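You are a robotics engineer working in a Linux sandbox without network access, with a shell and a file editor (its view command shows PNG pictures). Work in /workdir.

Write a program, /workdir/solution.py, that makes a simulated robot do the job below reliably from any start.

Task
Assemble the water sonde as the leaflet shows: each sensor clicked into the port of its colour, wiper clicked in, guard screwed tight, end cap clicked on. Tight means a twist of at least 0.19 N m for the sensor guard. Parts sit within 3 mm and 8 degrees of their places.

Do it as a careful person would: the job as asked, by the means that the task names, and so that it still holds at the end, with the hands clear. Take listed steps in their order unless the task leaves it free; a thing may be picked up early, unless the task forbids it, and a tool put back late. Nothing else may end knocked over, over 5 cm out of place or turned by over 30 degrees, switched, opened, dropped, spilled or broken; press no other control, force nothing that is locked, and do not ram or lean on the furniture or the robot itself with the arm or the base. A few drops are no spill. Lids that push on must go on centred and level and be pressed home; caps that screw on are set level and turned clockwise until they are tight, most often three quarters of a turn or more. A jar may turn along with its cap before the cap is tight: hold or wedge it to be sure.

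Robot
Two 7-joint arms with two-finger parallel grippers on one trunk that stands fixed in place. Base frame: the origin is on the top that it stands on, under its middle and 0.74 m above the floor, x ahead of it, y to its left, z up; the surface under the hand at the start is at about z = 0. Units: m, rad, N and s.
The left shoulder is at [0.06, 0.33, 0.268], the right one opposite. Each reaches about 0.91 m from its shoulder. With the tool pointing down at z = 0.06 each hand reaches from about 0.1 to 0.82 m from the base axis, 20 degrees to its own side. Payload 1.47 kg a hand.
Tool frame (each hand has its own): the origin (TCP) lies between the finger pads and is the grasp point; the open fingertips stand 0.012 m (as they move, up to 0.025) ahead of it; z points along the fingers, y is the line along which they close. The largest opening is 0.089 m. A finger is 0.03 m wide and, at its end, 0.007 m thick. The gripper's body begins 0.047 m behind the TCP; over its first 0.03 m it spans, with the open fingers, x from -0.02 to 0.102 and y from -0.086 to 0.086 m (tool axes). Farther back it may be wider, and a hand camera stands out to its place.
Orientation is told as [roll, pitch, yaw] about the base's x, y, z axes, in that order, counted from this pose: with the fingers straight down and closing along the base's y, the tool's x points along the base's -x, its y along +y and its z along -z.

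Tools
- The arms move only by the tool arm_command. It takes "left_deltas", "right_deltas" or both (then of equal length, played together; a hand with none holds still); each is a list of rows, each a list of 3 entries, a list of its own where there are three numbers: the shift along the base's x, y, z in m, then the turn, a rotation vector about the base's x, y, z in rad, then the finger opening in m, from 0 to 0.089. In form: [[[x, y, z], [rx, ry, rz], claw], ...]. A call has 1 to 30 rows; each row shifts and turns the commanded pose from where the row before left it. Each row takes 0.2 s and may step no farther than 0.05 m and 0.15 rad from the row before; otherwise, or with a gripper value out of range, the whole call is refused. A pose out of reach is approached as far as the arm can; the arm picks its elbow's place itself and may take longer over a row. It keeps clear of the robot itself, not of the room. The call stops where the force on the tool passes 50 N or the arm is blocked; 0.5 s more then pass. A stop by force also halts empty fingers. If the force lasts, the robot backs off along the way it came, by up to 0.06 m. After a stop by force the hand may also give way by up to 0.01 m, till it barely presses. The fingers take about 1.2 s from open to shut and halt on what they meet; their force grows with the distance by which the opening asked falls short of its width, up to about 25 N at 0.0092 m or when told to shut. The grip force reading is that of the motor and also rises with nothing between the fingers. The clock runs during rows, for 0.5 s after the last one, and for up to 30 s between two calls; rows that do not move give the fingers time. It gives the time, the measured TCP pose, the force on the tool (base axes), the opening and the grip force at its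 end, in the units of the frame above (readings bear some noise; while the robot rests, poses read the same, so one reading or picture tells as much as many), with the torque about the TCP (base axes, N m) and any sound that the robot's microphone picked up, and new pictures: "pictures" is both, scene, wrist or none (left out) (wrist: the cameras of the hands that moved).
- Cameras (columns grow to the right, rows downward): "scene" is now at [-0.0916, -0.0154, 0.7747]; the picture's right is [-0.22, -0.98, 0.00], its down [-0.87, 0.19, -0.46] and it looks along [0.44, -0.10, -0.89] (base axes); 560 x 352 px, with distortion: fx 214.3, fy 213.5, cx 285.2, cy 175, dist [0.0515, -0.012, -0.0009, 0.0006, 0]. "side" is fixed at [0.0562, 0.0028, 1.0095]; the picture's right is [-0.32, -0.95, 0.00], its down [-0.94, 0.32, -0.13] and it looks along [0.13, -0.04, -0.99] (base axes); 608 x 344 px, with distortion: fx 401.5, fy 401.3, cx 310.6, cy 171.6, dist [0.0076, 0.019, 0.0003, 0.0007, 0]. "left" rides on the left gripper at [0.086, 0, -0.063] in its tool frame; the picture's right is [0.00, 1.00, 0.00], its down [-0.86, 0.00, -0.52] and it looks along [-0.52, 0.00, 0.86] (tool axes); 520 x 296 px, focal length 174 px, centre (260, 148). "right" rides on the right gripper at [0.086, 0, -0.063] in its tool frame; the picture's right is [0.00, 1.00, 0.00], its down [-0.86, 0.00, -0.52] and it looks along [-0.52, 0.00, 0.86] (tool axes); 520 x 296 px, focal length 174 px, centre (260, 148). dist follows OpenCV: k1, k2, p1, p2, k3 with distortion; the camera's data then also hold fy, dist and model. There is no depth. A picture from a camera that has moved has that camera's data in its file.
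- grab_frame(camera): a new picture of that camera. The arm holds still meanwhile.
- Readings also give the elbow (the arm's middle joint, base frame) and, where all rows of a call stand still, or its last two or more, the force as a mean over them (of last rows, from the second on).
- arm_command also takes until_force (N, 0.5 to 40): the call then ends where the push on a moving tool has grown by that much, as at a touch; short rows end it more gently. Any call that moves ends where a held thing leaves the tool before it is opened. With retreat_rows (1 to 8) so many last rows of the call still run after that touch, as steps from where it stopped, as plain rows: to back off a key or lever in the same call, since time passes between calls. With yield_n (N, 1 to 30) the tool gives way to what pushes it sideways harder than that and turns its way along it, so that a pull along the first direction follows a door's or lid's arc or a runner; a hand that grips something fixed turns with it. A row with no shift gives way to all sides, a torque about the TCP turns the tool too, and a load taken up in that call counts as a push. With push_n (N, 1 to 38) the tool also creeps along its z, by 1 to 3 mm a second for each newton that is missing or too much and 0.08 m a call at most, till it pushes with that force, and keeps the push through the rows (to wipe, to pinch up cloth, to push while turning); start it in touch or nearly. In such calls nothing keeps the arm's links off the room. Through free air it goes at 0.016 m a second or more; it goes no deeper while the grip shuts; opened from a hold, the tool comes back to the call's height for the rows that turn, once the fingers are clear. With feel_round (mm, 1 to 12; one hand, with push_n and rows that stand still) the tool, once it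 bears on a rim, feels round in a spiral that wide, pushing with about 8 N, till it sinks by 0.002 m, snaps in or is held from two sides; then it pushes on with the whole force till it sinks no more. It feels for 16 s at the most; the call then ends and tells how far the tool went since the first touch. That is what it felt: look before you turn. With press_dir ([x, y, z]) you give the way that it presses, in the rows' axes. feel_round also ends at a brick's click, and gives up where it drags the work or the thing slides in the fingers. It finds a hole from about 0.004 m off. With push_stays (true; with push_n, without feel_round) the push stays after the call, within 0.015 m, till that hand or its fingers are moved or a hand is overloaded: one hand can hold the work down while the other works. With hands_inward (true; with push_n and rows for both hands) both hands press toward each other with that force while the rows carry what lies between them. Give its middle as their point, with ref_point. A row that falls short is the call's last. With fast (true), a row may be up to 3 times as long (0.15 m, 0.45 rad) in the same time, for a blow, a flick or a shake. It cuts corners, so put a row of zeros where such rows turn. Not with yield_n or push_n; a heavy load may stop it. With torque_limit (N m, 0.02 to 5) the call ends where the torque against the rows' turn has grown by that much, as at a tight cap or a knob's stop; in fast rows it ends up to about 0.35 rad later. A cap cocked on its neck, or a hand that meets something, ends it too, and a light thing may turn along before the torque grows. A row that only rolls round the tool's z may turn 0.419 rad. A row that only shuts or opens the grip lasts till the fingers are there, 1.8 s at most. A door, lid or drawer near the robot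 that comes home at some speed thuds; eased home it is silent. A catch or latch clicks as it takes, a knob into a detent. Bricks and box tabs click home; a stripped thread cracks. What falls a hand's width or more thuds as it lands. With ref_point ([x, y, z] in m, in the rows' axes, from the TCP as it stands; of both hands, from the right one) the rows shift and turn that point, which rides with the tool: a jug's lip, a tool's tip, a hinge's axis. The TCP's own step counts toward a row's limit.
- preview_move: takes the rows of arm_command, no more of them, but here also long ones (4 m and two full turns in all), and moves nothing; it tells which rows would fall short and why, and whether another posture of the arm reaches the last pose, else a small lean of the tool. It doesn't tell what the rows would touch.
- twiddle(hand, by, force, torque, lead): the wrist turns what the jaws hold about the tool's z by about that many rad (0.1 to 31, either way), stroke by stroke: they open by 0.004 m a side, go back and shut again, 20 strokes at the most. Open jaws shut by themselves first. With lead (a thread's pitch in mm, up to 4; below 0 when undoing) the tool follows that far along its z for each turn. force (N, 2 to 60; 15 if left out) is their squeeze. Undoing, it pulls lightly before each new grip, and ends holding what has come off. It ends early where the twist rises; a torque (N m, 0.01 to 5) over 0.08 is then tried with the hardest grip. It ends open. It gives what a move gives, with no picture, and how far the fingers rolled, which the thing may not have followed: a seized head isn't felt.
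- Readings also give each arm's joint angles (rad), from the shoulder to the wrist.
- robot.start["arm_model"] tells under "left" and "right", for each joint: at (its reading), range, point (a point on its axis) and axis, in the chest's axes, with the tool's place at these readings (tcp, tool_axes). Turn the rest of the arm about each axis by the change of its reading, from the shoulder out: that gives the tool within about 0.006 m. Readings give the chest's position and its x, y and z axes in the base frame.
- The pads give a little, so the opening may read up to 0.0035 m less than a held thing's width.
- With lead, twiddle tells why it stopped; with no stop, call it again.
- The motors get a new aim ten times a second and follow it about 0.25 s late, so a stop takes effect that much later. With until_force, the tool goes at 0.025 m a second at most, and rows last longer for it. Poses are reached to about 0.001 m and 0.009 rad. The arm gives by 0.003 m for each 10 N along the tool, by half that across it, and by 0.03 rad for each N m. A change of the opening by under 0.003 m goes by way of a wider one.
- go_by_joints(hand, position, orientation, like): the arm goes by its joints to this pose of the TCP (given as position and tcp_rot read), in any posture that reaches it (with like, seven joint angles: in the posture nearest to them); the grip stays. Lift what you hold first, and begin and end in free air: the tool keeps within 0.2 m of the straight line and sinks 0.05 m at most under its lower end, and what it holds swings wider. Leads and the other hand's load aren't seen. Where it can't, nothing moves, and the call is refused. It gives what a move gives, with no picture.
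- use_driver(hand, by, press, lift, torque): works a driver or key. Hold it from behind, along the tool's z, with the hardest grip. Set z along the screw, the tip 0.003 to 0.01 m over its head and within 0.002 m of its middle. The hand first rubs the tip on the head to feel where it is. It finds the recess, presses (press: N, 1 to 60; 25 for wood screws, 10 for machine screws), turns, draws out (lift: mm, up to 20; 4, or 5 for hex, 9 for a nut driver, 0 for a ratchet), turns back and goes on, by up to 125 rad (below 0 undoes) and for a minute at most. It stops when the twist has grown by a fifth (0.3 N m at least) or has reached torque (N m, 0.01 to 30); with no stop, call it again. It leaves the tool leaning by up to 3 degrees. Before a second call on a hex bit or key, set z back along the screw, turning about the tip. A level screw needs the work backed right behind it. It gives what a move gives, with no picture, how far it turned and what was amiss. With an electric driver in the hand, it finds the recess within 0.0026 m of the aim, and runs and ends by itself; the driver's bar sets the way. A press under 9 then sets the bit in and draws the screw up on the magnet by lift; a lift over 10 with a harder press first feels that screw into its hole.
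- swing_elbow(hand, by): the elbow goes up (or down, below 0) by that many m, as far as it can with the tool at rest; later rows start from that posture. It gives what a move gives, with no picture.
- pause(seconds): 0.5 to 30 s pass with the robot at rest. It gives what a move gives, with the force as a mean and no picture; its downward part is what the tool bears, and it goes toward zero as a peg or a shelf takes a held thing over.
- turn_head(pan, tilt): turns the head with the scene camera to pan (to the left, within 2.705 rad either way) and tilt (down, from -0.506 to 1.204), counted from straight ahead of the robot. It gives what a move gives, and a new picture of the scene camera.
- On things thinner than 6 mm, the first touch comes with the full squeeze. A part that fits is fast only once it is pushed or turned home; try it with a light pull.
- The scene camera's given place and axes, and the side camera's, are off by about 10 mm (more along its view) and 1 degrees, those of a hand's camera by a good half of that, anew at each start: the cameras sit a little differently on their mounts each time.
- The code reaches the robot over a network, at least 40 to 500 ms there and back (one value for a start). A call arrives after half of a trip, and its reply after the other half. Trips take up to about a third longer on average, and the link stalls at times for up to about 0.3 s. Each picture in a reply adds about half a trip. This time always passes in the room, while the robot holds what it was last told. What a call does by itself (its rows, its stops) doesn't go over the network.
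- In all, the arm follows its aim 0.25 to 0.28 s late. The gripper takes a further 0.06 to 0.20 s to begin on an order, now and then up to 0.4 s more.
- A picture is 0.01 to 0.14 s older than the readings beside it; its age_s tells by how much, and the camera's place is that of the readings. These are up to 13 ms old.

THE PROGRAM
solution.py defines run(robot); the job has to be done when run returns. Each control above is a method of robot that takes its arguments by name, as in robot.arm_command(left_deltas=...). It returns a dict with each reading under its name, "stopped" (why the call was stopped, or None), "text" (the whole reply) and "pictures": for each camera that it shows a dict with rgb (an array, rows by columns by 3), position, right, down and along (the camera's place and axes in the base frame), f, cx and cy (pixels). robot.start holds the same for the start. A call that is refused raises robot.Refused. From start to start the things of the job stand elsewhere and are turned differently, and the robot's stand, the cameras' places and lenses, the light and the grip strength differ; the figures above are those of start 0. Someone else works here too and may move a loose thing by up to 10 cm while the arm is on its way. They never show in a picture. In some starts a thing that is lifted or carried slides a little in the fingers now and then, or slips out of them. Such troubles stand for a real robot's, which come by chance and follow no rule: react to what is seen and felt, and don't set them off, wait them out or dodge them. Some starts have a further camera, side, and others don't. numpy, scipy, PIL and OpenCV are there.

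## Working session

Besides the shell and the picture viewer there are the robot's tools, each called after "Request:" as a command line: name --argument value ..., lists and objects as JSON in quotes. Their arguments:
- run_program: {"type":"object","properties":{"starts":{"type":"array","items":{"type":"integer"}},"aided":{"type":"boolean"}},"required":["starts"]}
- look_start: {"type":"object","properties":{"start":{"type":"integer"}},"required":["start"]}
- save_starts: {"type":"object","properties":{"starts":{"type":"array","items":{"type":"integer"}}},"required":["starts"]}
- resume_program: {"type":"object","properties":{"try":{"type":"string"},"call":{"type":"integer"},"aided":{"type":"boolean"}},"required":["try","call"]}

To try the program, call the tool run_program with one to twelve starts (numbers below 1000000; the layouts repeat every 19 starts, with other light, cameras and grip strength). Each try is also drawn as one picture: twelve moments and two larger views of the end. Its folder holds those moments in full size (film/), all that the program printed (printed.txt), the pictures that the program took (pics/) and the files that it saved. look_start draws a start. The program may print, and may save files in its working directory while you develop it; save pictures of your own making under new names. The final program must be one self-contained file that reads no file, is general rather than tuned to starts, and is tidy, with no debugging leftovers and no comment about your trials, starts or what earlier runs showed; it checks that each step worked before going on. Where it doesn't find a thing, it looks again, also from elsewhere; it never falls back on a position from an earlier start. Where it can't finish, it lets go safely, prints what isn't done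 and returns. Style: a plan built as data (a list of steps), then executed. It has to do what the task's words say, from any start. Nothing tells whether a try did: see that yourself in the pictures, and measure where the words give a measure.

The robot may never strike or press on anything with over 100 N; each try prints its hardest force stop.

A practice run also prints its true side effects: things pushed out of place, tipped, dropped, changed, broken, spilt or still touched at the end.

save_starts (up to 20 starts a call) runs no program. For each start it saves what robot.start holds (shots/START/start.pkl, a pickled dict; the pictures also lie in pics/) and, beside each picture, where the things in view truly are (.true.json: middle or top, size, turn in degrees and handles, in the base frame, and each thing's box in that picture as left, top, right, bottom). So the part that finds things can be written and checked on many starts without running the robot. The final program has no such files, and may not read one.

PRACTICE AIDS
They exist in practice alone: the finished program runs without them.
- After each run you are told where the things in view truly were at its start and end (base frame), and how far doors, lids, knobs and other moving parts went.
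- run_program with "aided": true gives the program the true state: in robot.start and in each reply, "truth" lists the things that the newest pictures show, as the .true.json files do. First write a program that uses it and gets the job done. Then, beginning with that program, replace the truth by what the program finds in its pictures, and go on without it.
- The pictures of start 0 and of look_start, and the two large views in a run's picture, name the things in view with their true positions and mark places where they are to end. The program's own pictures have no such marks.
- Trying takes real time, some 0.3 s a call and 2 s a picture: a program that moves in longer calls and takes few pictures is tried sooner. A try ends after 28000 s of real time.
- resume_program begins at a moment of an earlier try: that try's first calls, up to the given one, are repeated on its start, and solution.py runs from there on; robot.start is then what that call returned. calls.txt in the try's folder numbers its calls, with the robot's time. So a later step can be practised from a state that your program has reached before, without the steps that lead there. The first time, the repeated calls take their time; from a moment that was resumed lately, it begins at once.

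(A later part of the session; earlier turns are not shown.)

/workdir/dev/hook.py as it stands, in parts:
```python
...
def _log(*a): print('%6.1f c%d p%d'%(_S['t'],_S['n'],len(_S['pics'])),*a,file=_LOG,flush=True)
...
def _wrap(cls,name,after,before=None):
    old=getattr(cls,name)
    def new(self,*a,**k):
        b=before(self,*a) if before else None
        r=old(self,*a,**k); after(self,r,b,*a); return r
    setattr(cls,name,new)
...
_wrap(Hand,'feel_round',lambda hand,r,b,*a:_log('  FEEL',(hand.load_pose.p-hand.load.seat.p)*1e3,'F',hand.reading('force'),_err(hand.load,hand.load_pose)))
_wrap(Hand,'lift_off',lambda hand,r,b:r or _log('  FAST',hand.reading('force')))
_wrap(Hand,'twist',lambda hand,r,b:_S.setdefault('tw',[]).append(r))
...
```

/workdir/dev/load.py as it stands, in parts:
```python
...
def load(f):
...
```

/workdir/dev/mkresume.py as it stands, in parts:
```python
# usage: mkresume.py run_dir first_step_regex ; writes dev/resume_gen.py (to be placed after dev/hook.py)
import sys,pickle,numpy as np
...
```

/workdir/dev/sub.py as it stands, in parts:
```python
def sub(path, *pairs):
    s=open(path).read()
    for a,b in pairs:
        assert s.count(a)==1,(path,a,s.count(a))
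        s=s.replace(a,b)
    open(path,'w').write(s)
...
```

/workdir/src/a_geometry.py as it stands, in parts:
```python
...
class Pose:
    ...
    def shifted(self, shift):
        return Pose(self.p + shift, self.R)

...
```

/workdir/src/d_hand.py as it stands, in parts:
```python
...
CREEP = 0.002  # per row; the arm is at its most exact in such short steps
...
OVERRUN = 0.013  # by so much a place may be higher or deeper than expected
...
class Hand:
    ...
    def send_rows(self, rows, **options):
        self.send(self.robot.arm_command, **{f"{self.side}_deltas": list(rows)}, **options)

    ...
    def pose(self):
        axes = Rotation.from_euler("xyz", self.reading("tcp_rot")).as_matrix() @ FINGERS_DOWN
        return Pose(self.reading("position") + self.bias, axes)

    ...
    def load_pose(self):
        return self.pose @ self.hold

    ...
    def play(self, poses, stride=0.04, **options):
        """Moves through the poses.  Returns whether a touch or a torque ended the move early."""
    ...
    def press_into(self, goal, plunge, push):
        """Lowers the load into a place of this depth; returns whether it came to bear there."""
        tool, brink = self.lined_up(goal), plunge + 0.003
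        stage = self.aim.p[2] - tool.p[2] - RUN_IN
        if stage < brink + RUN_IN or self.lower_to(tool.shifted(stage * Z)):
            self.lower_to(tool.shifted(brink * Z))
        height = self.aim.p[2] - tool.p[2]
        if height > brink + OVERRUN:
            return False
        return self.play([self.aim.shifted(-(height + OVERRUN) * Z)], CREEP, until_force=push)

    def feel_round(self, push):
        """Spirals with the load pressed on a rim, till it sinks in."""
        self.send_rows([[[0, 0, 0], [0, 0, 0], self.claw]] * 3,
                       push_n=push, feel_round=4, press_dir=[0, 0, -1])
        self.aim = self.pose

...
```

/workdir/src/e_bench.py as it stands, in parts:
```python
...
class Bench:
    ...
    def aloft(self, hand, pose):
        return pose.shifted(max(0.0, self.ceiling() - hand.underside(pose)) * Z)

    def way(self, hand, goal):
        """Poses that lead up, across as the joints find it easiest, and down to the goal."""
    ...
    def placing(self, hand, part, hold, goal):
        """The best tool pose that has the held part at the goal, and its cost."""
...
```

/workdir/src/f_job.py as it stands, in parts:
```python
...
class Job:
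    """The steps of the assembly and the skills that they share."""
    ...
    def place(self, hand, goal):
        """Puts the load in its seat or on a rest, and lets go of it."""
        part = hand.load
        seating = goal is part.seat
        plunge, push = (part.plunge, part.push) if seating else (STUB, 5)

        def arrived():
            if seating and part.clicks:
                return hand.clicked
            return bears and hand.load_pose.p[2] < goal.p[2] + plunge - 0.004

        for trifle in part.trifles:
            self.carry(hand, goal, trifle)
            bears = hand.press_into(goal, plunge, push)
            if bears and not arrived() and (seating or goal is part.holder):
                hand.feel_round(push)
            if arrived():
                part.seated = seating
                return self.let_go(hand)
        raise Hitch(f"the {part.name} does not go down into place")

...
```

Request:
run_program --starts '[152003,228014,247003,266004,285007,304011,323000,342009,361010,380008]'

```text
start 152003: the program ran to its end; ended at 1266 s after 648 calls; force stops 0; side effects: none; picture: runs/027_start152003/film.png
truly, at the start (base frame, m): oxygen sensor middle [0.302, 0.188, 0.058], turned -90.0 degrees; turbidity sensor middle [0.302, 0.112, 0.055], turned -90.0 degrees; acidity sensor middle [0.302, 0.226, 0.052], turned -90.0 degrees; salinity sensor middle [0.302, 0.074, 0.049], turned -90.0 degrees; wiper middle [0.302, 0.143, 0.068], turned -90.0 degrees; sensor guard middle [0.137, -0.183, 0.029], turned 85.0 degrees; end cap middle [0.397, -0.228, 0.024], turned 113.0 degrees; sonde body middle [0.302, -0.045, 0.059], turned -90.0 degrees; sonde kit board middle [0.357, -0.045, 0.013], turned -90.0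 degrees; sonde leaflet middle [0.628, -0.042, 0.133], turned -92.0 degrees
truly, at the end (base frame, m): oxygen sensor middle [0.314, -0.057, 0.14], turned -105.0 degrees; turbidity sensor middle [0.314, -0.033, 0.137], turned 14.0 degrees; acidity sensor middle [0.29, -0.033, 0.134], turned -103.0 degrees; salinity sensor middle [0.29, -0.056, 0.131], turned -76.0 degrees; wiper middle [0.302, -0.052, 0.15], turned -90.0 degrees; sensor guard middle [0.302, -0.045, 0.155], turned -31.0 degrees; end cap middle [0.302, -0.045, 0.222], turned 142.0 degrees
The sonde is assembled.

start 228014: the program ran to its end; ended at 1225 s after 629 calls; force stops 0; side effects: none; picture: runs/027_start228014/film.png
truly, at the start (base frame, m): oxygen sensor middle [0.302, 0.188, 0.058], turned -90.0 degrees; turbidity sensor middle [0.302, 0.112, 0.055], turned -90.0 degrees; acidity sensor middle [0.302, 0.226, 0.052], turned -90.0 degrees; salinity sensor middle [0.302, 0.074, 0.049], turned -90.0 degrees; wiper middle [0.302, 0.143, 0.068], turned -90.0 degrees; sensor guard middle [0.368, -0.315, 0.069], turned 100.0 degrees; end cap middle [0.201, -0.236, 0.021], turned -169.0 degrees; sonde body middle [0.302, -0.045, 0.059], turned -90.0 degrees; sonde kit board middle [0.357, -0.045, 0.013], turned -90.0 degrees; sonde leaflet middle [0.633, -0.032, 0.133], turned -90.0 degrees
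truly, at the end (base frame, m): oxygen sensor middle [0.314, -0.057, 0.14], turned -105.0 degrees; turbidity sensor middle [0.314, -0.033, 0.137], turned 0.0 degrees; acidity sensor middle [0.29, -0.033, 0.134], turned -102.0 degrees; salinity sensor middle [0.29, -0.057, 0.131], turned -75.0 degrees; wiper middle [0.302, -0.052, 0.15], turned -89.0 degrees; sensor guard middle [0.302, -0.045, 0.155], turned 176.0 degrees; end cap middle [0.302, -0.045, 0.222], turned 177.0 degrees
The sonde is assembled.

start 247003: the program ran to its end; ended at 1309 s after 665 calls; force stops 0; side effects: none; picture: runs/027_start247003/film.png
truly, at the start (base frame, m): oxygen sensor middle [0.302, 0.188, 0.058], turned -90.0 degrees; turbidity sensor middle [0.302, 0.112, 0.055], turned -90.0 degrees; acidity sensor middle [0.302, 0.226, 0.052], turned -90.0 degrees; salinity sensor middle [0.302, 0.074, 0.049], turned -90.0 degrees; wiper middle [0.302, 0.143, 0.068], turned -90.0 degrees; sensor guard middle [0.137, -0.183, 0.029], turned 85.0 degrees; end cap middle [0.397, -0.228, 0.024], turned 113.0 degrees; sonde body middle [0.302, -0.045, 0.059], turned -90.0 degrees; sonde kit board middle [0.357, -0.045, 0.013], turned -90.0 degrees; sonde leaflet middle [0.628, -0.042, 0.133], turned -92.0 degrees
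truly, at the end (base frame, m): oxygen sensor middle [0.314, -0.057, 0.14], turned -105.0 degrees; turbidity sensor middle [0.314, -0.033, 0.137], turned 0.0 degrees; acidity sensor middle [0.29, -0.033, 0.134], turned -105.0 degrees; salinity sensor middle [0.29, -0.057, 0.131], turned -75.0 degrees; wiper middle [0.302, -0.052, 0.15], turned -89.0 degrees; sensor guard middle [0.302, -0.045, 0.155], turned 72.0 degrees; end cap middle [0.302, -0.045, 0.222], turned 142.0 degrees
While trying to set the guard on its thread: the guard slipped out of the fingers.
The sonde is assembled.

start 266004: the program ran to its end; ended at 1198 s after 656 calls; force stops 0; side effects: none; picture: runs/027_start266004/film.png
truly, at the start (base frame, m): oxygen sensor middle [0.252, 0.288, 0.058], turned -90.0 degrees; turbidity sensor middle [0.252, 0.212, 0.055], turned -90.0 degrees; acidity sensor middle [0.252, 0.326, 0.052], turned -90.0 degrees; salinity sensor middle [0.252, 0.174, 0.049], turned -90.0 degrees; wiper middle [0.252, 0.243, 0.068], turned -90.0 degrees; sensor guard middle [0.186, 0.171, 0.069], turned -2.0 degrees; end cap middle [0.242, -0.268, 0.021], turned -111.0 degrees; sonde leaflet middle [0.576, 0.036, 0.133], turned -91.0 degrees; sonde body middle [0.252, 0.055, 0.059], turned -90.0 degrees; sonde kit board middle [0.307, 0.055, 0.013], turned -90.0 degrees
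truly, at the end (base frame, m): oxygen sensor middle [0.264, 0.044, 0.14], turned 90.0 degrees; turbidity sensor middle [0.264, 0.067, 0.137], turned 0.0 degrees; acidity sensor middle [0.241, 0.067, 0.134], turned -120.0 degrees; salinity sensor middle [0.24, 0.044, 0.131], turned -135.0 degrees; wiper middle [0.252, 0.048, 0.15], turned -89.0 degrees; sensor guard middle [0.252, 0.055, 0.155], turned -61.0 degrees; end cap middle [0.252, 0.055, 0.222], turned -50.0 degrees
The sonde is assembled.

start 285007: the program ran to its end; ended at 1078 s after 591 calls; force stops 0; side effects: none; picture: runs/027_start285007/film.png
truly, at the start (base frame, m): oxygen sensor middle [0.252, 0.238, 0.058], turned -90.0 degrees; turbidity sensor middle [0.252, 0.162, 0.055], turned -90.0 degrees; acidity sensor middle [0.252, 0.276, 0.052], turned -90.0 degrees; salinity sensor middle [0.252, 0.124, 0.049], turned -90.0 degrees; wiper middle [0.252, 0.193, 0.068], turned -90.0 degrees; sensor guard middle [0.339, -0.275, 0.069], turned -78.0 degrees; end cap middle [0.169, -0.233, 0.024], turned -41.0 degrees; sonde leaflet middle [0.577, 0.005, 0.133], turned -90.0 degrees; sonde body middle [0.252, 0.005, 0.059], turned -90.0 degrees; sonde kit board middle [0.307, 0.005, 0.013], turned -90.0 degrees
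truly, at the end (base frame, m): oxygen sensor middle [0.263, -0.007, 0.14], turned 105.0 degrees; turbidity sensor middle [0.263, 0.017, 0.137], turned 0.0 degrees; acidity sensor middle [0.24, 0.017, 0.134], turned -105.0 degrees; salinity sensor middle [0.24, -0.006, 0.131], turned -75.0 degrees; wiper middle [0.252, -0.002, 0.15], turned -89.0 degrees; sensor guard middle [0.252, 0.005, 0.155], turned -13.0 degrees; end cap middle [0.252, 0.005, 0.222], turned -26.0 degrees
The sonde is assembled.

start 304011: the program ran to its end; ended at 1247 s after 613 calls; force stops 0; side effects: none; picture: runs/027_start304011/film.png
truly, at the start (base frame, m): oxygen sensor middle [0.252, 0.138, 0.058], turned -90.0 degrees; turbidity sensor middle [0.252, 0.062, 0.055], turned -90.0 degrees; acidity sensor middle [0.252, 0.176, 0.052], turned -90.0 degrees; salinity sensor middle [0.252, 0.024, 0.049], turned -90.0 degrees; wiper middle [0.252, 0.093, 0.068], turned -90.0 degrees; sensor guard middle [0.322, -0.291, 0.069], turned -180.0 degrees; end cap middle [0.205, -0.416, 0.021], turned 152.0 degrees; sonde leaflet middle [0.577, -0.095, 0.133], turned -90.0 degrees; sonde body middle [0.252, -0.095, 0.059], turned -90.0 degrees; sonde kit board middle [0.307, -0.095, 0.013], turned -90.0 degrees
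truly, at the end (base frame, m): oxygen sensor middle [0.264, -0.107, 0.14], turned -105.0 degrees; turbidity sensor middle [0.264, -0.083, 0.137], turned 0.0 degrees; acidity sensor middle [0.24, -0.083, 0.134], turned -105.0 degrees; salinity sensor middle [0.24, -0.107, 0.131], turned -75.0 degrees; wiper middle [0.252, -0.102, 0.15], turned -87.0 degrees; sensor guard middle [0.252, -0.095, 0.155], turned -102.0 degrees; end cap middle [0.252, -0.095, 0.222], turned -104.0 degrees
The sonde is assembled.

start 323000: the program ran to its end; ended at 1398 s after 708 calls; force stops 0; side effects: none; picture: runs/027_start323000/film.png
truly, at the start (base frame, m): oxygen sensor middle [0.252, 0.138, 0.058], turned -90.0 degrees; turbidity sensor middle [0.252, 0.062, 0.055], turned -90.0 degrees; acidity sensor middle [0.252, 0.176, 0.052], turned -90.0 degrees; salinity sensor middle [0.252, 0.024, 0.049], turned -90.0 degrees; wiper middle [0.252, 0.093, 0.068], turned -90.0 degrees; sensor guard middle [0.27, -0.255, 0.069], turned 87.0 degrees; end cap middle [0.188, -0.384, 0.024], turned -56.0 degrees; sonde body middle [0.252, -0.095, 0.059], turned -90.0 degrees; sonde leaflet middle [0.582, -0.09, 0.133], turned -89.0 degrees; sonde kit board middle [0.307, -0.095, 0.013], turned -90.0 degrees
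truly, at the end (base frame, m): oxygen sensor middle [0.263, -0.107, 0.14], turned -106.0 degrees; turbidity sensor middle [0.263, -0.084, 0.137], turned -1.0 degrees; acidity sensor middle [0.24, -0.084, 0.134], turned -106.0 degrees; salinity sensor middle [0.239, -0.107, 0.131], turned -61.0 degrees; wiper middle [0.251, -0.103, 0.15], turned -89.0 degrees; sensor guard middle [0.251, -0.095, 0.155], turned 169.0 degrees; end cap middle [0.251, -0.095, 0.222], turned -10.0 degrees
While trying to click the end cap on: the end cap is no longer where it was.
While trying to click the end cap on: the end cap does not go down into place.
The sonde is assembled.

start 342009: the program ran to its end; ended at 1231 s after 636 calls; force stops 0; side effects: none; picture: runs/027_start342009/film.png
truly, at the start (base frame, m): oxygen sensor middle [0.302, 0.288, 0.058], turned -90.0 degrees; turbidity sensor middle [0.302, 0.212, 0.055], turned -90.0 degrees; acidity sensor middle [0.302, 0.326, 0.052], turned -90.0 degrees; salinity sensor middle [0.302, 0.174, 0.049], turned -90.0 degrees; wiper middle [0.302, 0.243, 0.068], turned -90.0 degrees; sensor guard middle [0.333, -0.097, 0.069], turned 126.0 degrees; end cap middle [0.204, -0.193, 0.022], turned 55.0 degrees; sonde body middle [0.302, 0.055, 0.059], turned -90.0 degrees; sonde kit board middle [0.357, 0.055, 0.013], turned -90.0 degrees; sonde leaflet middle [0.626, 0.026, 0.133], turned -91.0 degrees
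truly, at the end (base frame, m): oxygen sensor middle [0.313, 0.043, 0.14], turned -105.0 degrees; turbidity sensor middle [0.313, 0.067, 0.137], turned 0.0 degrees; acidity sensor middle [0.29, 0.067, 0.134], turned -105.0 degrees; salinity sensor middle [0.29, 0.044, 0.131], turned -60.0 degrees; wiper middle [0.302, 0.048, 0.15], turned -89.0 degrees; sensor guard middle [0.302, 0.055, 0.155], turned 175.0 degrees; end cap middle [0.302, 0.055, 0.222], turned 50.0 degrees
While trying to click the end cap on: the end cap slipped out of the fingers.
The sonde is assembled.

start 361010: the program ran to its end; ended at 1344 s after 647 calls; force stops 0; side effects: none; picture: runs/027_start361010/film.png
truly, at the start (base frame, m): oxygen sensor middle [0.302, 0.138, 0.058], turned -90.0 degrees; turbidity sensor middle [0.302, 0.062, 0.055], turned -90.0 degrees; acidity sensor middle [0.302, 0.176, 0.052], turned -90.0 degrees; salinity sensor middle [0.302, 0.024, 0.049], turned -90.0 degrees; wiper middle [0.302, 0.093, 0.068], turned -90.0 degrees; sensor guard middle [0.281, -0.496, 0.029], turned 177.0 degrees; end cap middle [0.339, -0.323, 0.024], turned -172.0 degrees; sonde body middle [0.302, -0.095, 0.059], turned -90.0 degrees; sonde leaflet middle [0.627, -0.095, 0.133], turned -90.0 degrees; sonde kit board middle [0.357, -0.095, 0.013], turned -90.0 degrees
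truly, at the end (base frame, m): oxygen sensor middle [0.314, -0.107, 0.14], turned -105.0 degrees; turbidity sensor middle [0.314, -0.083, 0.137], turned 0.0 degrees; acidity sensor middle [0.29, -0.083, 0.134], turned -105.0 degrees; salinity sensor middle [0.29, -0.107, 0.131], turned -60.0 degrees; wiper middle [0.302, -0.102, 0.15], turned -88.0 degrees; sensor guard middle [0.302, -0.095, 0.155], turned -156.0 degrees; end cap middle [0.302, -0.095, 0.222], turned -127.0 degrees; sonde body middle [0.302, -0.095, 0.059], turned -90.0 degrees
The sonde is assembled.

start 380008: the program ran to its end; ended at 1316 s after 694 calls; force stops 0; side effects: none; picture: runs/027_start380008/film.png
truly, at the start (base frame, m): oxygen sensor middle [0.302, 0.288, 0.058], turned -90.0 degrees; turbidity sensor middle [0.302, 0.212, 0.055], turned -90.0 degrees; acidity sensor middle [0.302, 0.326, 0.052], turned -90.0 degrees; salinity sensor middle [0.302, 0.174, 0.049], turned -90.0 degrees; wiper middle [0.302, 0.243, 0.068], turned -90.0 degrees; sensor guard middle [0.219, 0.212, 0.069], turned 139.0 degrees; end cap middle [0.398, -0.121, 0.024], turned 166.0 degrees; sonde body middle [0.302, 0.055, 0.059], turned -90.0 degrees; sonde kit board middle [0.357, 0.055, 0.013], turned -90.0 degrees; sonde leaflet middle [0.627, 0.055, 0.133], turned -90.0 degrees
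truly, at the end (base frame, m): oxygen sensor middle [0.314, 0.043, 0.14], turned -105.0 degrees; turbidity sensor middle [0.314, 0.067, 0.137], turned 0.0 degrees; acidity sensor middle [0.29, 0.067, 0.134], turned -103.0 degrees; salinity sensor middle [0.29, 0.043, 0.131], turned -75.0 degrees; wiper middle [0.302, 0.048, 0.15], turned -89.0 degrees; sensor guard middle [0.302, 0.055, 0.155], turned 84.0 degrees; end cap middle [0.302, 0.055, 0.222], turned -168.0 degrees
While trying to click the end cap on: the end cap is no longer where it was.
The sonde is assembled.
```

```bash
cd /workdir; rm -rf src_run027; cp -r src src_run027; cat src/*.py > dev/good_run027.py; f() { sed -n "$2" runs/027_start$1/dev.log | grep -v "there\|see \|ELBOW\|SWING\|click the" | sed 's/; the commanded.*//' | cut -c9-165; }; f 323000 '/click the end cap/,$p'; echo; f 247003 '/set the guard/,/HANDOVER/p' | head -8; echo;  f 342009 '/click the end cap/,/HITCH/p'
```

```text
565 p102   found end cap at [ 189. -384.   24.] tilt 0.0
572 p105 HITCH the end cap is no longer where it was
592 p111   found end cap at [ 237. -337.   24.] tilt 0.0
607 p115   grasp right rot [ -0.5 -23.1 180. ] q [-0.  -0.3 -0.   2.9 -0.   0.9 -0. ] open 0.022 foot [15.2 -0.  40.4] F [0.3 0.1 0.4] at [ 237. -337.   24.]
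618 p117   inspect q0.68/0.60 foot moved [ 0.3 -0.  -2. ] rot 0.5  at [252. -95. 251.] tilt 0.3
624 p117   put True [ 0.   1.4 -0.6] F [0.7 0.5 0. ] at [253. -94. 222.] tilt 0.3
625 p117    FORCE right [9.0, -8.8, 10.2]
625 p117   FEEL [-4.   1.7 -0.3] F [ 9.  -8.8 10.2] at [248. -93. 222.] tilt 1.5
625 p117 HITCH the end cap does not go down into place
626 p117    FORCE right [8.9, -8.3, 9.3]
627 p117    FORCE right [8.7, -8.2, 9.5]
637 p119   inspect q0.80/0.28 foot moved [ 0.1  0.  -2.3] rot 3.1  at [ 268. -330.  249.] tilt 1.4
649 p119   put True [ 0.4  1.3 -1. ] F [-0.1  0.3 -0.3] at [ 273. -334.   23.] tilt 1.4
652 p119   UNLOADED right
662 p122   found end cap at [ 273. -334.   24.] tilt 0.0
677 p126   grasp right rot [  -1.1  -11.7 -179.3] q [ 0.1 -0.4 -0.1  3.  -0.   0.8 -0. ] open 0.0218 foot [ 7.2 -0.  41.4] F [ 0.3 -0.2  0.3] at [ 273. -333.
688 p128   inspect q0.65/0.57 foot moved [ 1.2  0.  -1.3] rot 1.5  at [252. -95. 252.] tilt 1.2
694 p128    heard snap
694 p128   put True [-1.   1.4 -1.5] F [ 1.6  3.6 -3.3] at [252. -94. 221.] tilt 1.2
705 p131   seat q0.92 end cap [-1.2 -0.6 -0.5] at [251. -96. 222.] tilt 2.0
705 p131 take the hands away
708 p131 END

388 p87 set the guard on its thread
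398 p90   found guard at [ 136. -183.   28.] tilt 90.0
413 p94   grasp right rot [ -0.3 -32.2 175.3] q [ 0.1 -0.3  0.6  3.   0.6  1.   0.2] open 0.0588 foot [ 48.1   0.  -19.7] F [ 0.2 -0.3 -0.1] at [ 137. -183. 
415 p94    STOP stopped in row 7 (right hand): the held thing left the tool
415 p94 HITCH the guard slipped out of the fingers
420 p94 set the guard on its thread
439 p100   found guard at [ 138. -132.   28.] tilt 90.0
455 p104   grasp right rot [  0.1 -17.1 174.8] q [ 0.2 -0.4  0.9  3.   0.9  0.8  0.4] open 0.056 foot [ 54.2  -0.  -14.4] F [-0.3  0.1  0.8] at [ 138. -131. 

554 p102   found end cap at [ 203. -193.   22.] tilt 20.3
569 p106   grasp right rot [  17.1  -10.9 -125.2] q [ 0.5 -0.6  0.7  3.   0.1  0.8  0. ] open 0.0212 foot [15.1  0.  40.9] F [-0.2 -0.7  0.4] at [ 203. -193.
570 p106 HITCH the end cap slipped out of the fingers
588 p109   found end cap at [ 198. -194.   20.] tilt 16.0
603 p113   grasp right rot [  13.5  -13.2 -124.7] q [ 0.4 -0.5  0.8  3.   0.3  0.8 -0.1] open 0.022 foot [14.6 -0.  39.6] F [-0.5 -0.3  0.2] at [ 198. -194. 
609 p113     left h row 1
615 p115   inspect q0.60/0.30 foot moved [-1.4  0.   4.3] rot 0.6  at [303.  55. 252.] tilt 0.3
621 p115    heard snap
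621 p115   put True [1.5 0.3 1.2] F [ 1.3  1.4 -1.7] at [303.  55. 224.] tilt 0.4
634 p118   seat q0.82 end cap [-0.6  0.6 -1.5] at [301.  56. 221.] tilt 2.4
634 p118 take the hands away
636 p118 END
```

```bash
cd /workdir; cat > solution.py <<'E'
import numpy as np
from scipy.spatial.transform import Rotation as R
def run(robot):
    high=robot.start['right_position'][2]>0.2
    for dz in ([0]+[-0.0015]*7 if high else [0,0.002,0.002,0.004,0.004,0.004,0.004]):
        r=robot.arm_command(right_deltas=[[[0,0,dz],[0,0,0],0.0]],pictures='wrist')
        t=[t for t in r['truth'] if t['name']=='end cap']
        M=R.from_euler('xyz',r['right_tcp_rot']).as_matrix()@np.diag([-1,1,-1])
        print(r['right_opening'],t and (t[0]['centre'],((np.array(t[0]['centre'])-r['right_position'])@M*1e3).round(1).tolist(),t[0]['tilt']),r['right_force'],r.get('heard') or '')
E
```

```text
(no output)
```

Request:
resume_program --try "027_start323000" --call 624 --aided true

```text
start 323000: the program ran to its end; ended at 1217 s after 8 calls; force stops 0; side effects: sonde end is still touched; picture: runs/028_start323000/film.png
truly, at the start (base frame, m): oxygen sensor middle [0.252, 0.138, 0.058], turned -90.0 degrees; turbidity sensor middle [0.252, 0.062, 0.055], turned -90.0 degrees; acidity sensor middle [0.252, 0.176, 0.052], turned -90.0 degrees; salinity sensor middle [0.252, 0.024, 0.049], turned -90.0 degrees; wiper middle [0.252, 0.093, 0.068], turned -90.0 degrees; sensor guard middle [0.27, -0.255, 0.069], turned 87.0 degrees; end cap middle [0.188, -0.384, 0.024], turned -56.0 degrees; sonde body middle [0.252, -0.095, 0.059], turned -90.0 degrees; sonde leaflet middle [0.582, -0.09, 0.133], turned -89.0 degrees; sonde kit board middle [0.307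, -0.095, 0.013], turned -90.0 degrees
truly, at the end (base frame, m): oxygen sensor middle [0.264, -0.107, 0.14], turned -105.0 degrees; turbidity sensor middle [0.264, -0.083, 0.137], turned 0.0 degrees; acidity sensor middle [0.241, -0.083, 0.134], turned -105.0 degrees; salinity sensor middle [0.24, -0.107, 0.131], turned -60.0 degrees; wiper middle [0.252, -0.102, 0.15], turned -89.0 degrees; sensor guard middle [0.252, -0.095, 0.155], turned 170.0 degrees; end cap middle [0.252, -0.095, 0.222], turned -10.0 degrees; sonde body middle [0.252, -0.095, 0.059], turned -90.0 degrees; sonde kit board middle [0.307, -0.095, 0.013], turned -90.0 degrees; sonde leaflet middle [0.582, -0.09, 0.133], turned -89.0 degrees
0.022 ([0.252, -0.096, 0.223], [7.2, 0.3, 27.8], 0) [0.6, 3.7, 0.7] 
0.022 ([0.252, -0.096, 0.223], [7.1, 0.3, 27.8], 0) [0.8, 2.8, 2.4] 
0.022 ([0.252, -0.096, 0.223], [7.0, 0.3, 27.7], 0) [-1.3, 0.7, 7.2] 
0.022 ([0.252, -0.095, 0.223], [7.4, -0.6, 27.4], 0) [-1.3, 0.5, 9.6] 
0.022 ([0.252, -0.095, 0.223], [7.2, -0.7, 27.5], 0) [-1.4, -0.4, 11.9] 
0.022 ([0.252, -0.095, 0.222], [7.1, -0.2, 27.5], 0) [-2.6, 1.1, 13.6] snap
0.022 ([0.252, -0.095, 0.222], [7.1, -0.2, 27.5], 0) [-2.9, 0.1, 19.1] 
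0.022 ([0.252, -0.095, 0.222], [6.9, -0.2, 27.3], 0) [-4.0, -0.6, 20.3]
```

Request:
resume_program --try "027_start342009" --call 569 --aided true

```text
start 342009: the program ran to its end; ended at 1100 s after 7 calls; force stops 0; side effects: none; picture: runs/029_start342009/film.png
truly, at the start (base frame, m): oxygen sensor middle [0.302, 0.288, 0.058], turned -90.0 degrees; turbidity sensor middle [0.302, 0.212, 0.055], turned -90.0 degrees; acidity sensor middle [0.302, 0.326, 0.052], turned -90.0 degrees; salinity sensor middle [0.302, 0.174, 0.049], turned -90.0 degrees; wiper middle [0.302, 0.243, 0.068], turned -90.0 degrees; sensor guard middle [0.333, -0.097, 0.069], turned 126.0 degrees; end cap middle [0.204, -0.193, 0.022], turned 55.0 degrees; sonde body middle [0.302, 0.055, 0.059], turned -90.0 degrees; sonde kit board middle [0.357, 0.055, 0.013], turned -90.0 degrees; sonde leaflet middle [0.626, 0.026, 0.133], turned -91.0 degrees
truly, at the end (base frame, m): oxygen sensor middle [0.313, 0.043, 0.14], turned -105.0 degrees; turbidity sensor middle [0.313, 0.067, 0.137], turned 0.0 degrees; acidity sensor middle [0.29, 0.067, 0.134], turned -105.0 degrees; salinity sensor middle [0.29, 0.044, 0.131], turned -60.0 degrees; wiper middle [0.302, 0.048, 0.15], turned -89.0 degrees; sensor guard middle [0.302, 0.055, 0.155], turned 175.0 degrees; end cap middle [0.204, -0.198, 0.022], turned 62.0 degrees; sonde body middle [0.302, 0.055, 0.059], turned -90.0 degrees; sonde kit board middle [0.357, 0.055, 0.013], turned -90.0 degrees
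0.0216 ([0.203, -0.193, 0.022], [9.4, 0.5, 27.9], 20) [-0.2, -0.7, -0.4] 
0.0216 ([0.202, -0.193, 0.024], [9.8, 0.5, 27.7], 20) [-1.1, -0.5, -1.0] 
0.0216 ([0.203, -0.193, 0.026], [9.7, 0.7, 27.8], 20) [-0.4, -0.1, -0.9] 
0.0216 ([0.202, -0.193, 0.029], [9.1, -0.1, 28.4], 20) [0.5, 0.3, 0.1] 
0.0221 ([0.202, -0.194, 0.026], [9.9, -1.9, 35.6], 10) [-0.3, 0.4, -0.4] 
0.0 ([0.204, -0.198, 0.022], [9.9, 0.5, 44.5], 21) [-0.2, 0.4, 0.0] 
0.0 ([0.204, -0.198, 0.022], [10.0, -1.5, 48.7], 21) [-0.4, 0.0, -0.6]
```

```bash
cd /workdir; cat > /tmp/e.py <<'E'
exec(open('dev/sub.py').read())
sub('src/d_hand.py',('''        if height > brink + OVERRUN:
            return False
        return self.play([self.aim.shifted(-(height + OVERRUN) * Z)], CREEP, until_force=push)
''','''        return height < brink + OVERRUN and self.press_down(push, height)

    def press_down(self, push, depth=0.0):
        """Goes down slowly by this depth and a bit more; returns whether the push was reached."""
        return self.play([self.aim.shifted(-(depth + OVERRUN) * Z)], CREEP / 2, until_force=push)
'''))
sub('src/f_job.py',('''            if bears and not arrived() and (seating or goal is part.holder):
                hand.feel_round(push)
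''','''            for urge in (hand.press_down, hand.feel_round):
                if bears and not arrived() and (seating or goal is part.holder):
                    urge(push)
'''))
sub('dev/hook.py',("_wrap(Hand,'lift_off'","_wrap(Hand,'press_down',lambda hand,r,b,*a:len(a)==1 and _log('  AGAIN',r,(hand.load_pose.p-hand.load.seat.p)*1e3))\n_wrap(Hand,'lift_off'"))
E
python /tmp/e.py; cat > dev/exp6.py <<'E'


import random as _rnd
ATTEMPTS=8
_S['victims']=['guard']*2+['end cap']*5
_carry=Job.carry
def _c(self,hand,goal,trifle):
    part=hand.load
    if part.name in _S['victims'] and goal is part.seat and hand.pose.p[2]<0.16:
        _S['victims'].remove(part.name)
        tool,cost=self.bench.placing(hand,part,hand.hold,goal)
        rows=hand.rows(self.bench.way(hand,self.bench.aloft(hand,tool).shifted(0.01*Z)),0.04)[:28]; k=_rnd.randint(3,len(rows)-1)
        hand.send_rows([r[0] if i<k-2 else [r[0][0],r[0][1],part.width+0.006] for i,r in enumerate(rows[:k+2])]); hand.aim=hand.pose
        _log('DROP',part.name,k,len(rows),(rows[k][1]@hand.hold).p*1e3)
        hand.play([hand.aim.shifted(0.001*Z)]*8)
    return _carry(self,hand,goal,trifle)
Job.carry=_c
E
dev/build.sh dev/hook.py dev/exp6.py
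```

```text
1865 solution.py
```

Request:
run_program --starts '[1,2,6,16,17,18]' --aided true

```text
start 1: the program ran to its end; ended at 2188 s after 1313 calls; force stops 0; side effects: sonde guard on the floor; picture: runs/030_start1/film.png
truly, at the start (base frame, m): oxygen sensor middle [0.302, 0.288, 0.058], turned -90.0 degrees; turbidity sensor middle [0.302, 0.212, 0.055], turned -90.0 degrees; acidity sensor middle [0.302, 0.326, 0.052], turned -90.0 degrees; salinity sensor middle [0.302, 0.174, 0.049], turned -90.0 degrees; wiper middle [0.302, 0.243, 0.068], turned -90.0 degrees; sensor guard middle [0.257, -0.113, 0.069], turned 91.0 degrees; end cap middle [0.4, -0.126, 0.024], turned -51.0 degrees; sonde leaflet middle [0.632, 0.044, 0.133], turned -91.0 degrees; sonde body middle [0.302, 0.055, 0.059], turned -90.0 degrees; sonde kit board middle [0.357, 0.055, 0.013], turned -90.0 degrees
truly, at the end (base frame, m): oxygen sensor middle [0.314, 0.043, 0.14], turned -105.0 degrees; turbidity sensor middle [0.314, 0.067, 0.137], turned 0.0 degrees; acidity sensor middle [0.29, 0.067, 0.134], turned -101.0 degrees; salinity sensor middle [0.29, 0.043, 0.131], turned -60.0 degrees; wiper middle [0.302, 0.048, 0.15], turned -89.0 degrees; sensor guard middle [-0.222, -0.202, -0.681], turned 1.0 degrees; end cap middle [0.4, -0.126, 0.024], turned -51.0 degrees
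While trying to set the guard on its thread: the guard slipped out of the fingers.
While trying to set the guard on its thread: the guard is nowhere to be seen.
While trying to set the guard on its thread: the guard is nowhere to be seen.
While trying to set the guard on its thread: the guard is nowhere to be seen.
While trying to set the guard on its thread: the guard is nowhere to be seen.
While trying to set the guard on its thread: the guard is nowhere to be seen.
While trying to set the guard on its thread: the guard is nowhere to be seen.
While trying to set the guard on its thread: the guard is nowhere to be seen.
Not done: set the guard on its thread; screw the guard tight; click the end cap on; take the hands away.

start 2: the program ran to its end; ended at 1808 s after 878 calls; force stops 0; side effects: none; picture: runs/030_start2/film.png
truly, at the start (base frame, m): oxygen sensor middle [0.302, 0.238, 0.058], turned -90.0 degrees; turbidity sensor middle [0.302, 0.162, 0.055], turned -90.0 degrees; acidity sensor middle [0.302, 0.276, 0.052], turned -90.0 degrees; salinity sensor middle [0.302, 0.124, 0.049], turned -90.0 degrees; wiper middle [0.302, 0.193, 0.068], turned -90.0 degrees; sensor guard middle [0.332, -0.123, 0.069], turned 36.0 degrees; end cap middle [0.259, -0.273, 0.024], turned 121.0 degrees; sonde leaflet middle [0.627, 0.005, 0.133], turned -90.0 degrees; sonde body middle [0.302, 0.005, 0.059], turned -90.0 degrees; sonde kit board middle [0.357, 0.005, 0.013], turned -90.0 degrees
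truly, at the end (base frame, m): oxygen sensor middle [0.314, -0.006, 0.14], turned -103.0 degrees; turbidity sensor middle [0.314, 0.017, 0.137], turned 0.0 degrees; acidity sensor middle [0.291, 0.017, 0.134], turned -105.0 degrees; salinity sensor middle [0.291, -0.006, 0.131], turned -75.0 degrees; wiper middle [0.302, -0.002, 0.15], turned -90.0 degrees; sensor guard middle [0.302, 0.005, 0.155], turned -71.0 degrees; end cap middle [0.183, 0.029, 0.014], turned 0.0 degrees
While trying to set the guard on its thread: the guard slipped out of the fingers.
While trying to click the end cap on: the end cap slipped out of the fingers.
While trying to click the end cap on: the end cap slipped out of the fingers.
While trying to click the end cap on: the fingers did not get hold of the end cap.
While trying to click the end cap on: the fingers did not get hold of the end cap.
While trying to click the end cap on: the fingers did not get hold of the end cap.
While trying to click the end cap on: the fingers did not get hold of the end cap.
While trying to click the end cap on: the fingers did not get hold of the end cap.
While trying to click the end cap on: the fingers did not get hold of the end cap.
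Not done: click the end cap on; take the hands away.

start 6: the program ran to its end; ended at 1813 s after 904 calls; force stops 0; side effects: none; picture: runs/030_start6/film.png
truly, at the start (base frame, m): oxygen sensor middle [0.302, 0.238, 0.058], turned -90.0 degrees; turbidity sensor middle [0.302, 0.162, 0.055], turned -90.0 degrees; acidity sensor middle [0.302, 0.276, 0.052], turned -90.0 degrees; salinity sensor middle [0.302, 0.124, 0.049], turned -90.0 degrees; wiper middle [0.302, 0.193, 0.068], turned -90.0 degrees; sensor guard middle [0.225, -0.138, 0.069], turned 50.0 degrees; end cap middle [0.36, -0.166, 0.024], turned -96.0 degrees; sonde leaflet middle [0.632, 0.018, 0.133], turned -90.0 degrees; sonde body middle [0.302, 0.005, 0.059], turned -90.0 degrees; sonde kit board middle [0.357, 0.005, 0.013], turned -90.0 degrees
truly, at the end (base frame, m): oxygen sensor middle [0.314, -0.007, 0.14], turned -105.0 degrees; turbidity sensor middle [0.314, 0.017, 0.137], turned 0.0 degrees; acidity sensor middle [0.291, 0.017, 0.134], turned -105.0 degrees; salinity sensor middle [0.29, -0.007, 0.131], turned -75.0 degrees; wiper middle [0.302, -0.002, 0.15], turned -89.0 degrees; sensor guard middle [0.302, 0.005, 0.155], turned -78.0 degrees; end cap middle [0.302, 0.005, 0.222], turned 28.0 degrees
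While trying to set the guard on its thread: the guard slipped out of the fingers.
While trying to set the guard on its thread: the guard slipped out of the fingers.
While trying to click the end cap on: the end cap slipped out of the fingers.
While trying to click the end cap on: the end cap slipped out of the fingers.
While trying to click the end cap on: the end cap slipped out of the fingers.
While trying to click the end cap on: the end cap slipped out of the fingers.
While trying to click the end cap on: the end cap slipped out of the fingers.
The sonde is assembled.

start 16: the program ran to its end; ended at 1489 s after 843 calls; force stops 0; side effects: none; picture: runs/030_start16/film.png
truly, at the start (base frame, m): oxygen sensor middle [0.252, 0.288, 0.058], turned -90.0 degrees; turbidity sensor middle [0.252, 0.212, 0.055], turned -90.0 degrees; acidity sensor middle [0.252, 0.326, 0.052], turned -90.0 degrees; salinity sensor middle [0.252, 0.174, 0.049], turned -90.0 degrees; wiper middle [0.252, 0.243, 0.068], turned -90.0 degrees; sensor guard middle [0.293, -0.235, 0.069], turned -78.0 degrees; end cap middle [0.34, -0.092, 0.024], turned -56.0 degrees; sonde leaflet middle [0.577, 0.055, 0.133], turned -90.0 degrees; sonde kit board middle [0.307, 0.055, 0.013], turned -90.0 degrees; sonde body middle [0.252, 0.055, 0.059], turned -90.0 degrees; tube carrier middle [0.529, -0.06, 0.758], turned -90.0 degrees
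truly, at the end (base frame, m): oxygen sensor middle [0.264, 0.043, 0.14], turned 90.0 degrees; turbidity sensor middle [0.264, 0.067, 0.137], turned 0.0 degrees; acidity sensor middle [0.24, 0.067, 0.134], turned -120.0 degrees; salinity sensor middle [0.24, 0.043, 0.131], turned -75.0 degrees; wiper middle [0.252, 0.048, 0.15], turned -89.0 degrees; sensor guard middle [0.252, 0.055, 0.155], turned -68.0 degrees; end cap middle [0.252, 0.055, 0.222], turned -38.0 degrees
While trying to set the guard on its thread: the guard slipped out of the fingers.
While trying to click the end cap on: the end cap slipped out of the fingers.
While trying to click the end cap on: the end cap slipped out of the fingers.
While trying to click the end cap on: the end cap slipped out of the fingers.
While trying to click the end cap on: the end cap slipped out of the fingers.
While trying to click the end cap on: the end cap slipped out of the fingers.
The sonde is assembled.

start 17: the program ran to its end; ended at 4781 s after 1826 calls; force stops 0; side effects: none; picture: runs/030_start17/film.png
truly, at the start (base frame, m): oxygen sensor middle [0.252, 0.288, 0.058], turned -90.0 degrees; turbidity sensor middle [0.252, 0.212, 0.055], turned -90.0 degrees; acidity sensor middle [0.252, 0.326, 0.052], turned -90.0 degrees; salinity sensor middle [0.252, 0.174, 0.049], turned -90.0 degrees; wiper middle [0.252, 0.243, 0.068], turned -90.0 degrees; sensor guard middle [0.326, -0.074, 0.069], turned -102.0 degrees; end cap middle [0.21, -0.15, 0.024], turned -103.0 degrees; sonde leaflet middle [0.578, 0.08, 0.133], turned -91.0 degrees; sonde body middle [0.252, 0.055, 0.059], turned -90.0 degrees; sonde kit board middle [0.307, 0.055, 0.013], turned -90.0 degrees
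truly, at the end (base frame, m): oxygen sensor middle [0.264, 0.043, 0.14], turned 82.0 degrees; turbidity sensor middle [0.264, 0.067, 0.137], turned 0.0 degrees; acidity sensor middle [0.24, 0.067, 0.134], turned -120.0 degrees; salinity sensor middle [0.24, 0.043, 0.131], turned -73.0 degrees; wiper middle [0.319, 0.163, 0.015], turned 19.0 degrees; sensor guard middle [0.326, -0.074, 0.069], turned -102.0 degrees; end cap middle [0.21, -0.15, 0.024], turned -103.0 degrees
While trying to click the wiper in, pointing as in the leaflet: the wiper slipped out of the fingers.
While trying to click the wiper in, pointing as in the leaflet: the wiper is nowhere to be seen.
While trying to click the wiper in, pointing as in the leaflet: the wiper is nowhere to be seen.
While trying to click the wiper in, pointing as in the leaflet: the wiper is nowhere to be seen.
While trying to click the wiper in, pointing as in the leaflet: the wiper is nowhere to be seen.
While trying to click the wiper in, pointing as in the leaflet: the wiper is nowhere to be seen.
While trying to click the wiper in, pointing as in the leaflet: the wiper is nowhere to be seen.
While trying to click the wiper in, pointing as in the leaflet: the wiper is nowhere to be seen.
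Not done: click the wiper in, pointing as in the leaflet; set the guard on its thread; screw the guard tight; click the end cap on; take the hands away.

start 18: the program ran to its end; ended at 2022 s after 945 calls; force stops 0; side effects: sonde guard was dropped, not set down; picture: runs/030_start18/film.png
truly, at the start (base frame, m): oxygen sensor middle [0.302, 0.338, 0.058], turned -90.0 degrees; turbidity sensor middle [0.302, 0.262, 0.055], turned -90.0 degrees; acidity sensor middle [0.302, 0.376, 0.052], turned -90.0 degrees; salinity sensor middle [0.302, 0.224, 0.049], turned -90.0 degrees; wiper middle [0.302, 0.293, 0.068], turned -90.0 degrees; sensor guard middle [0.39, -0.063, 0.069], turned 135.0 degrees; end cap middle [0.218, -0.139, 0.024], turned 160.0 degrees; sonde leaflet middle [0.631, 0.113, 0.133], turned -91.0 degrees; sonde body middle [0.302, 0.105, 0.059], turned -90.0 degrees; sonde kit board middle [0.357, 0.105, 0.013], turned -90.0 degrees
truly, at the end (base frame, m): oxygen sensor middle [0.313, 0.093, 0.14], turned 104.0 degrees; turbidity sensor middle [0.313, 0.117, 0.137], turned -8.0 degrees; acidity sensor middle [0.29, 0.117, 0.134], turned 105.0 degrees; salinity sensor middle [0.29, 0.093, 0.131], turned -60.0 degrees; wiper middle [0.302, 0.098, 0.15], turned -88.0 degrees; sensor guard middle [0.302, 0.105, 0.155], turned 18.0 degrees; end cap middle [0.302, 0.105, 0.222], turned -76.0 degrees; sonde body middle [0.302, 0.105, 0.059], turned -90.0 degrees; sonde kit board middle [0.357, 0.105, 0.013], turned -90.0 degrees
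While trying to set the guard on its thread: the guard slipped out of the fingers.
While trying to set the guard on its thread: the guard slipped out of the fingers.
While trying to click the end cap on: the end cap slipped out of the fingers.
While trying to click the end cap on: the end cap slipped out of the fingers.
While trying to click the end cap on: the end cap slipped out of the fingers.
While trying to click the end cap on: the end cap slipped out of the fingers.
While trying to click the end cap on: the end cap slipped out of the fingers.
While trying to click the end cap on: the end cap slipped out of the fingers.
The sonde is assembled.
```

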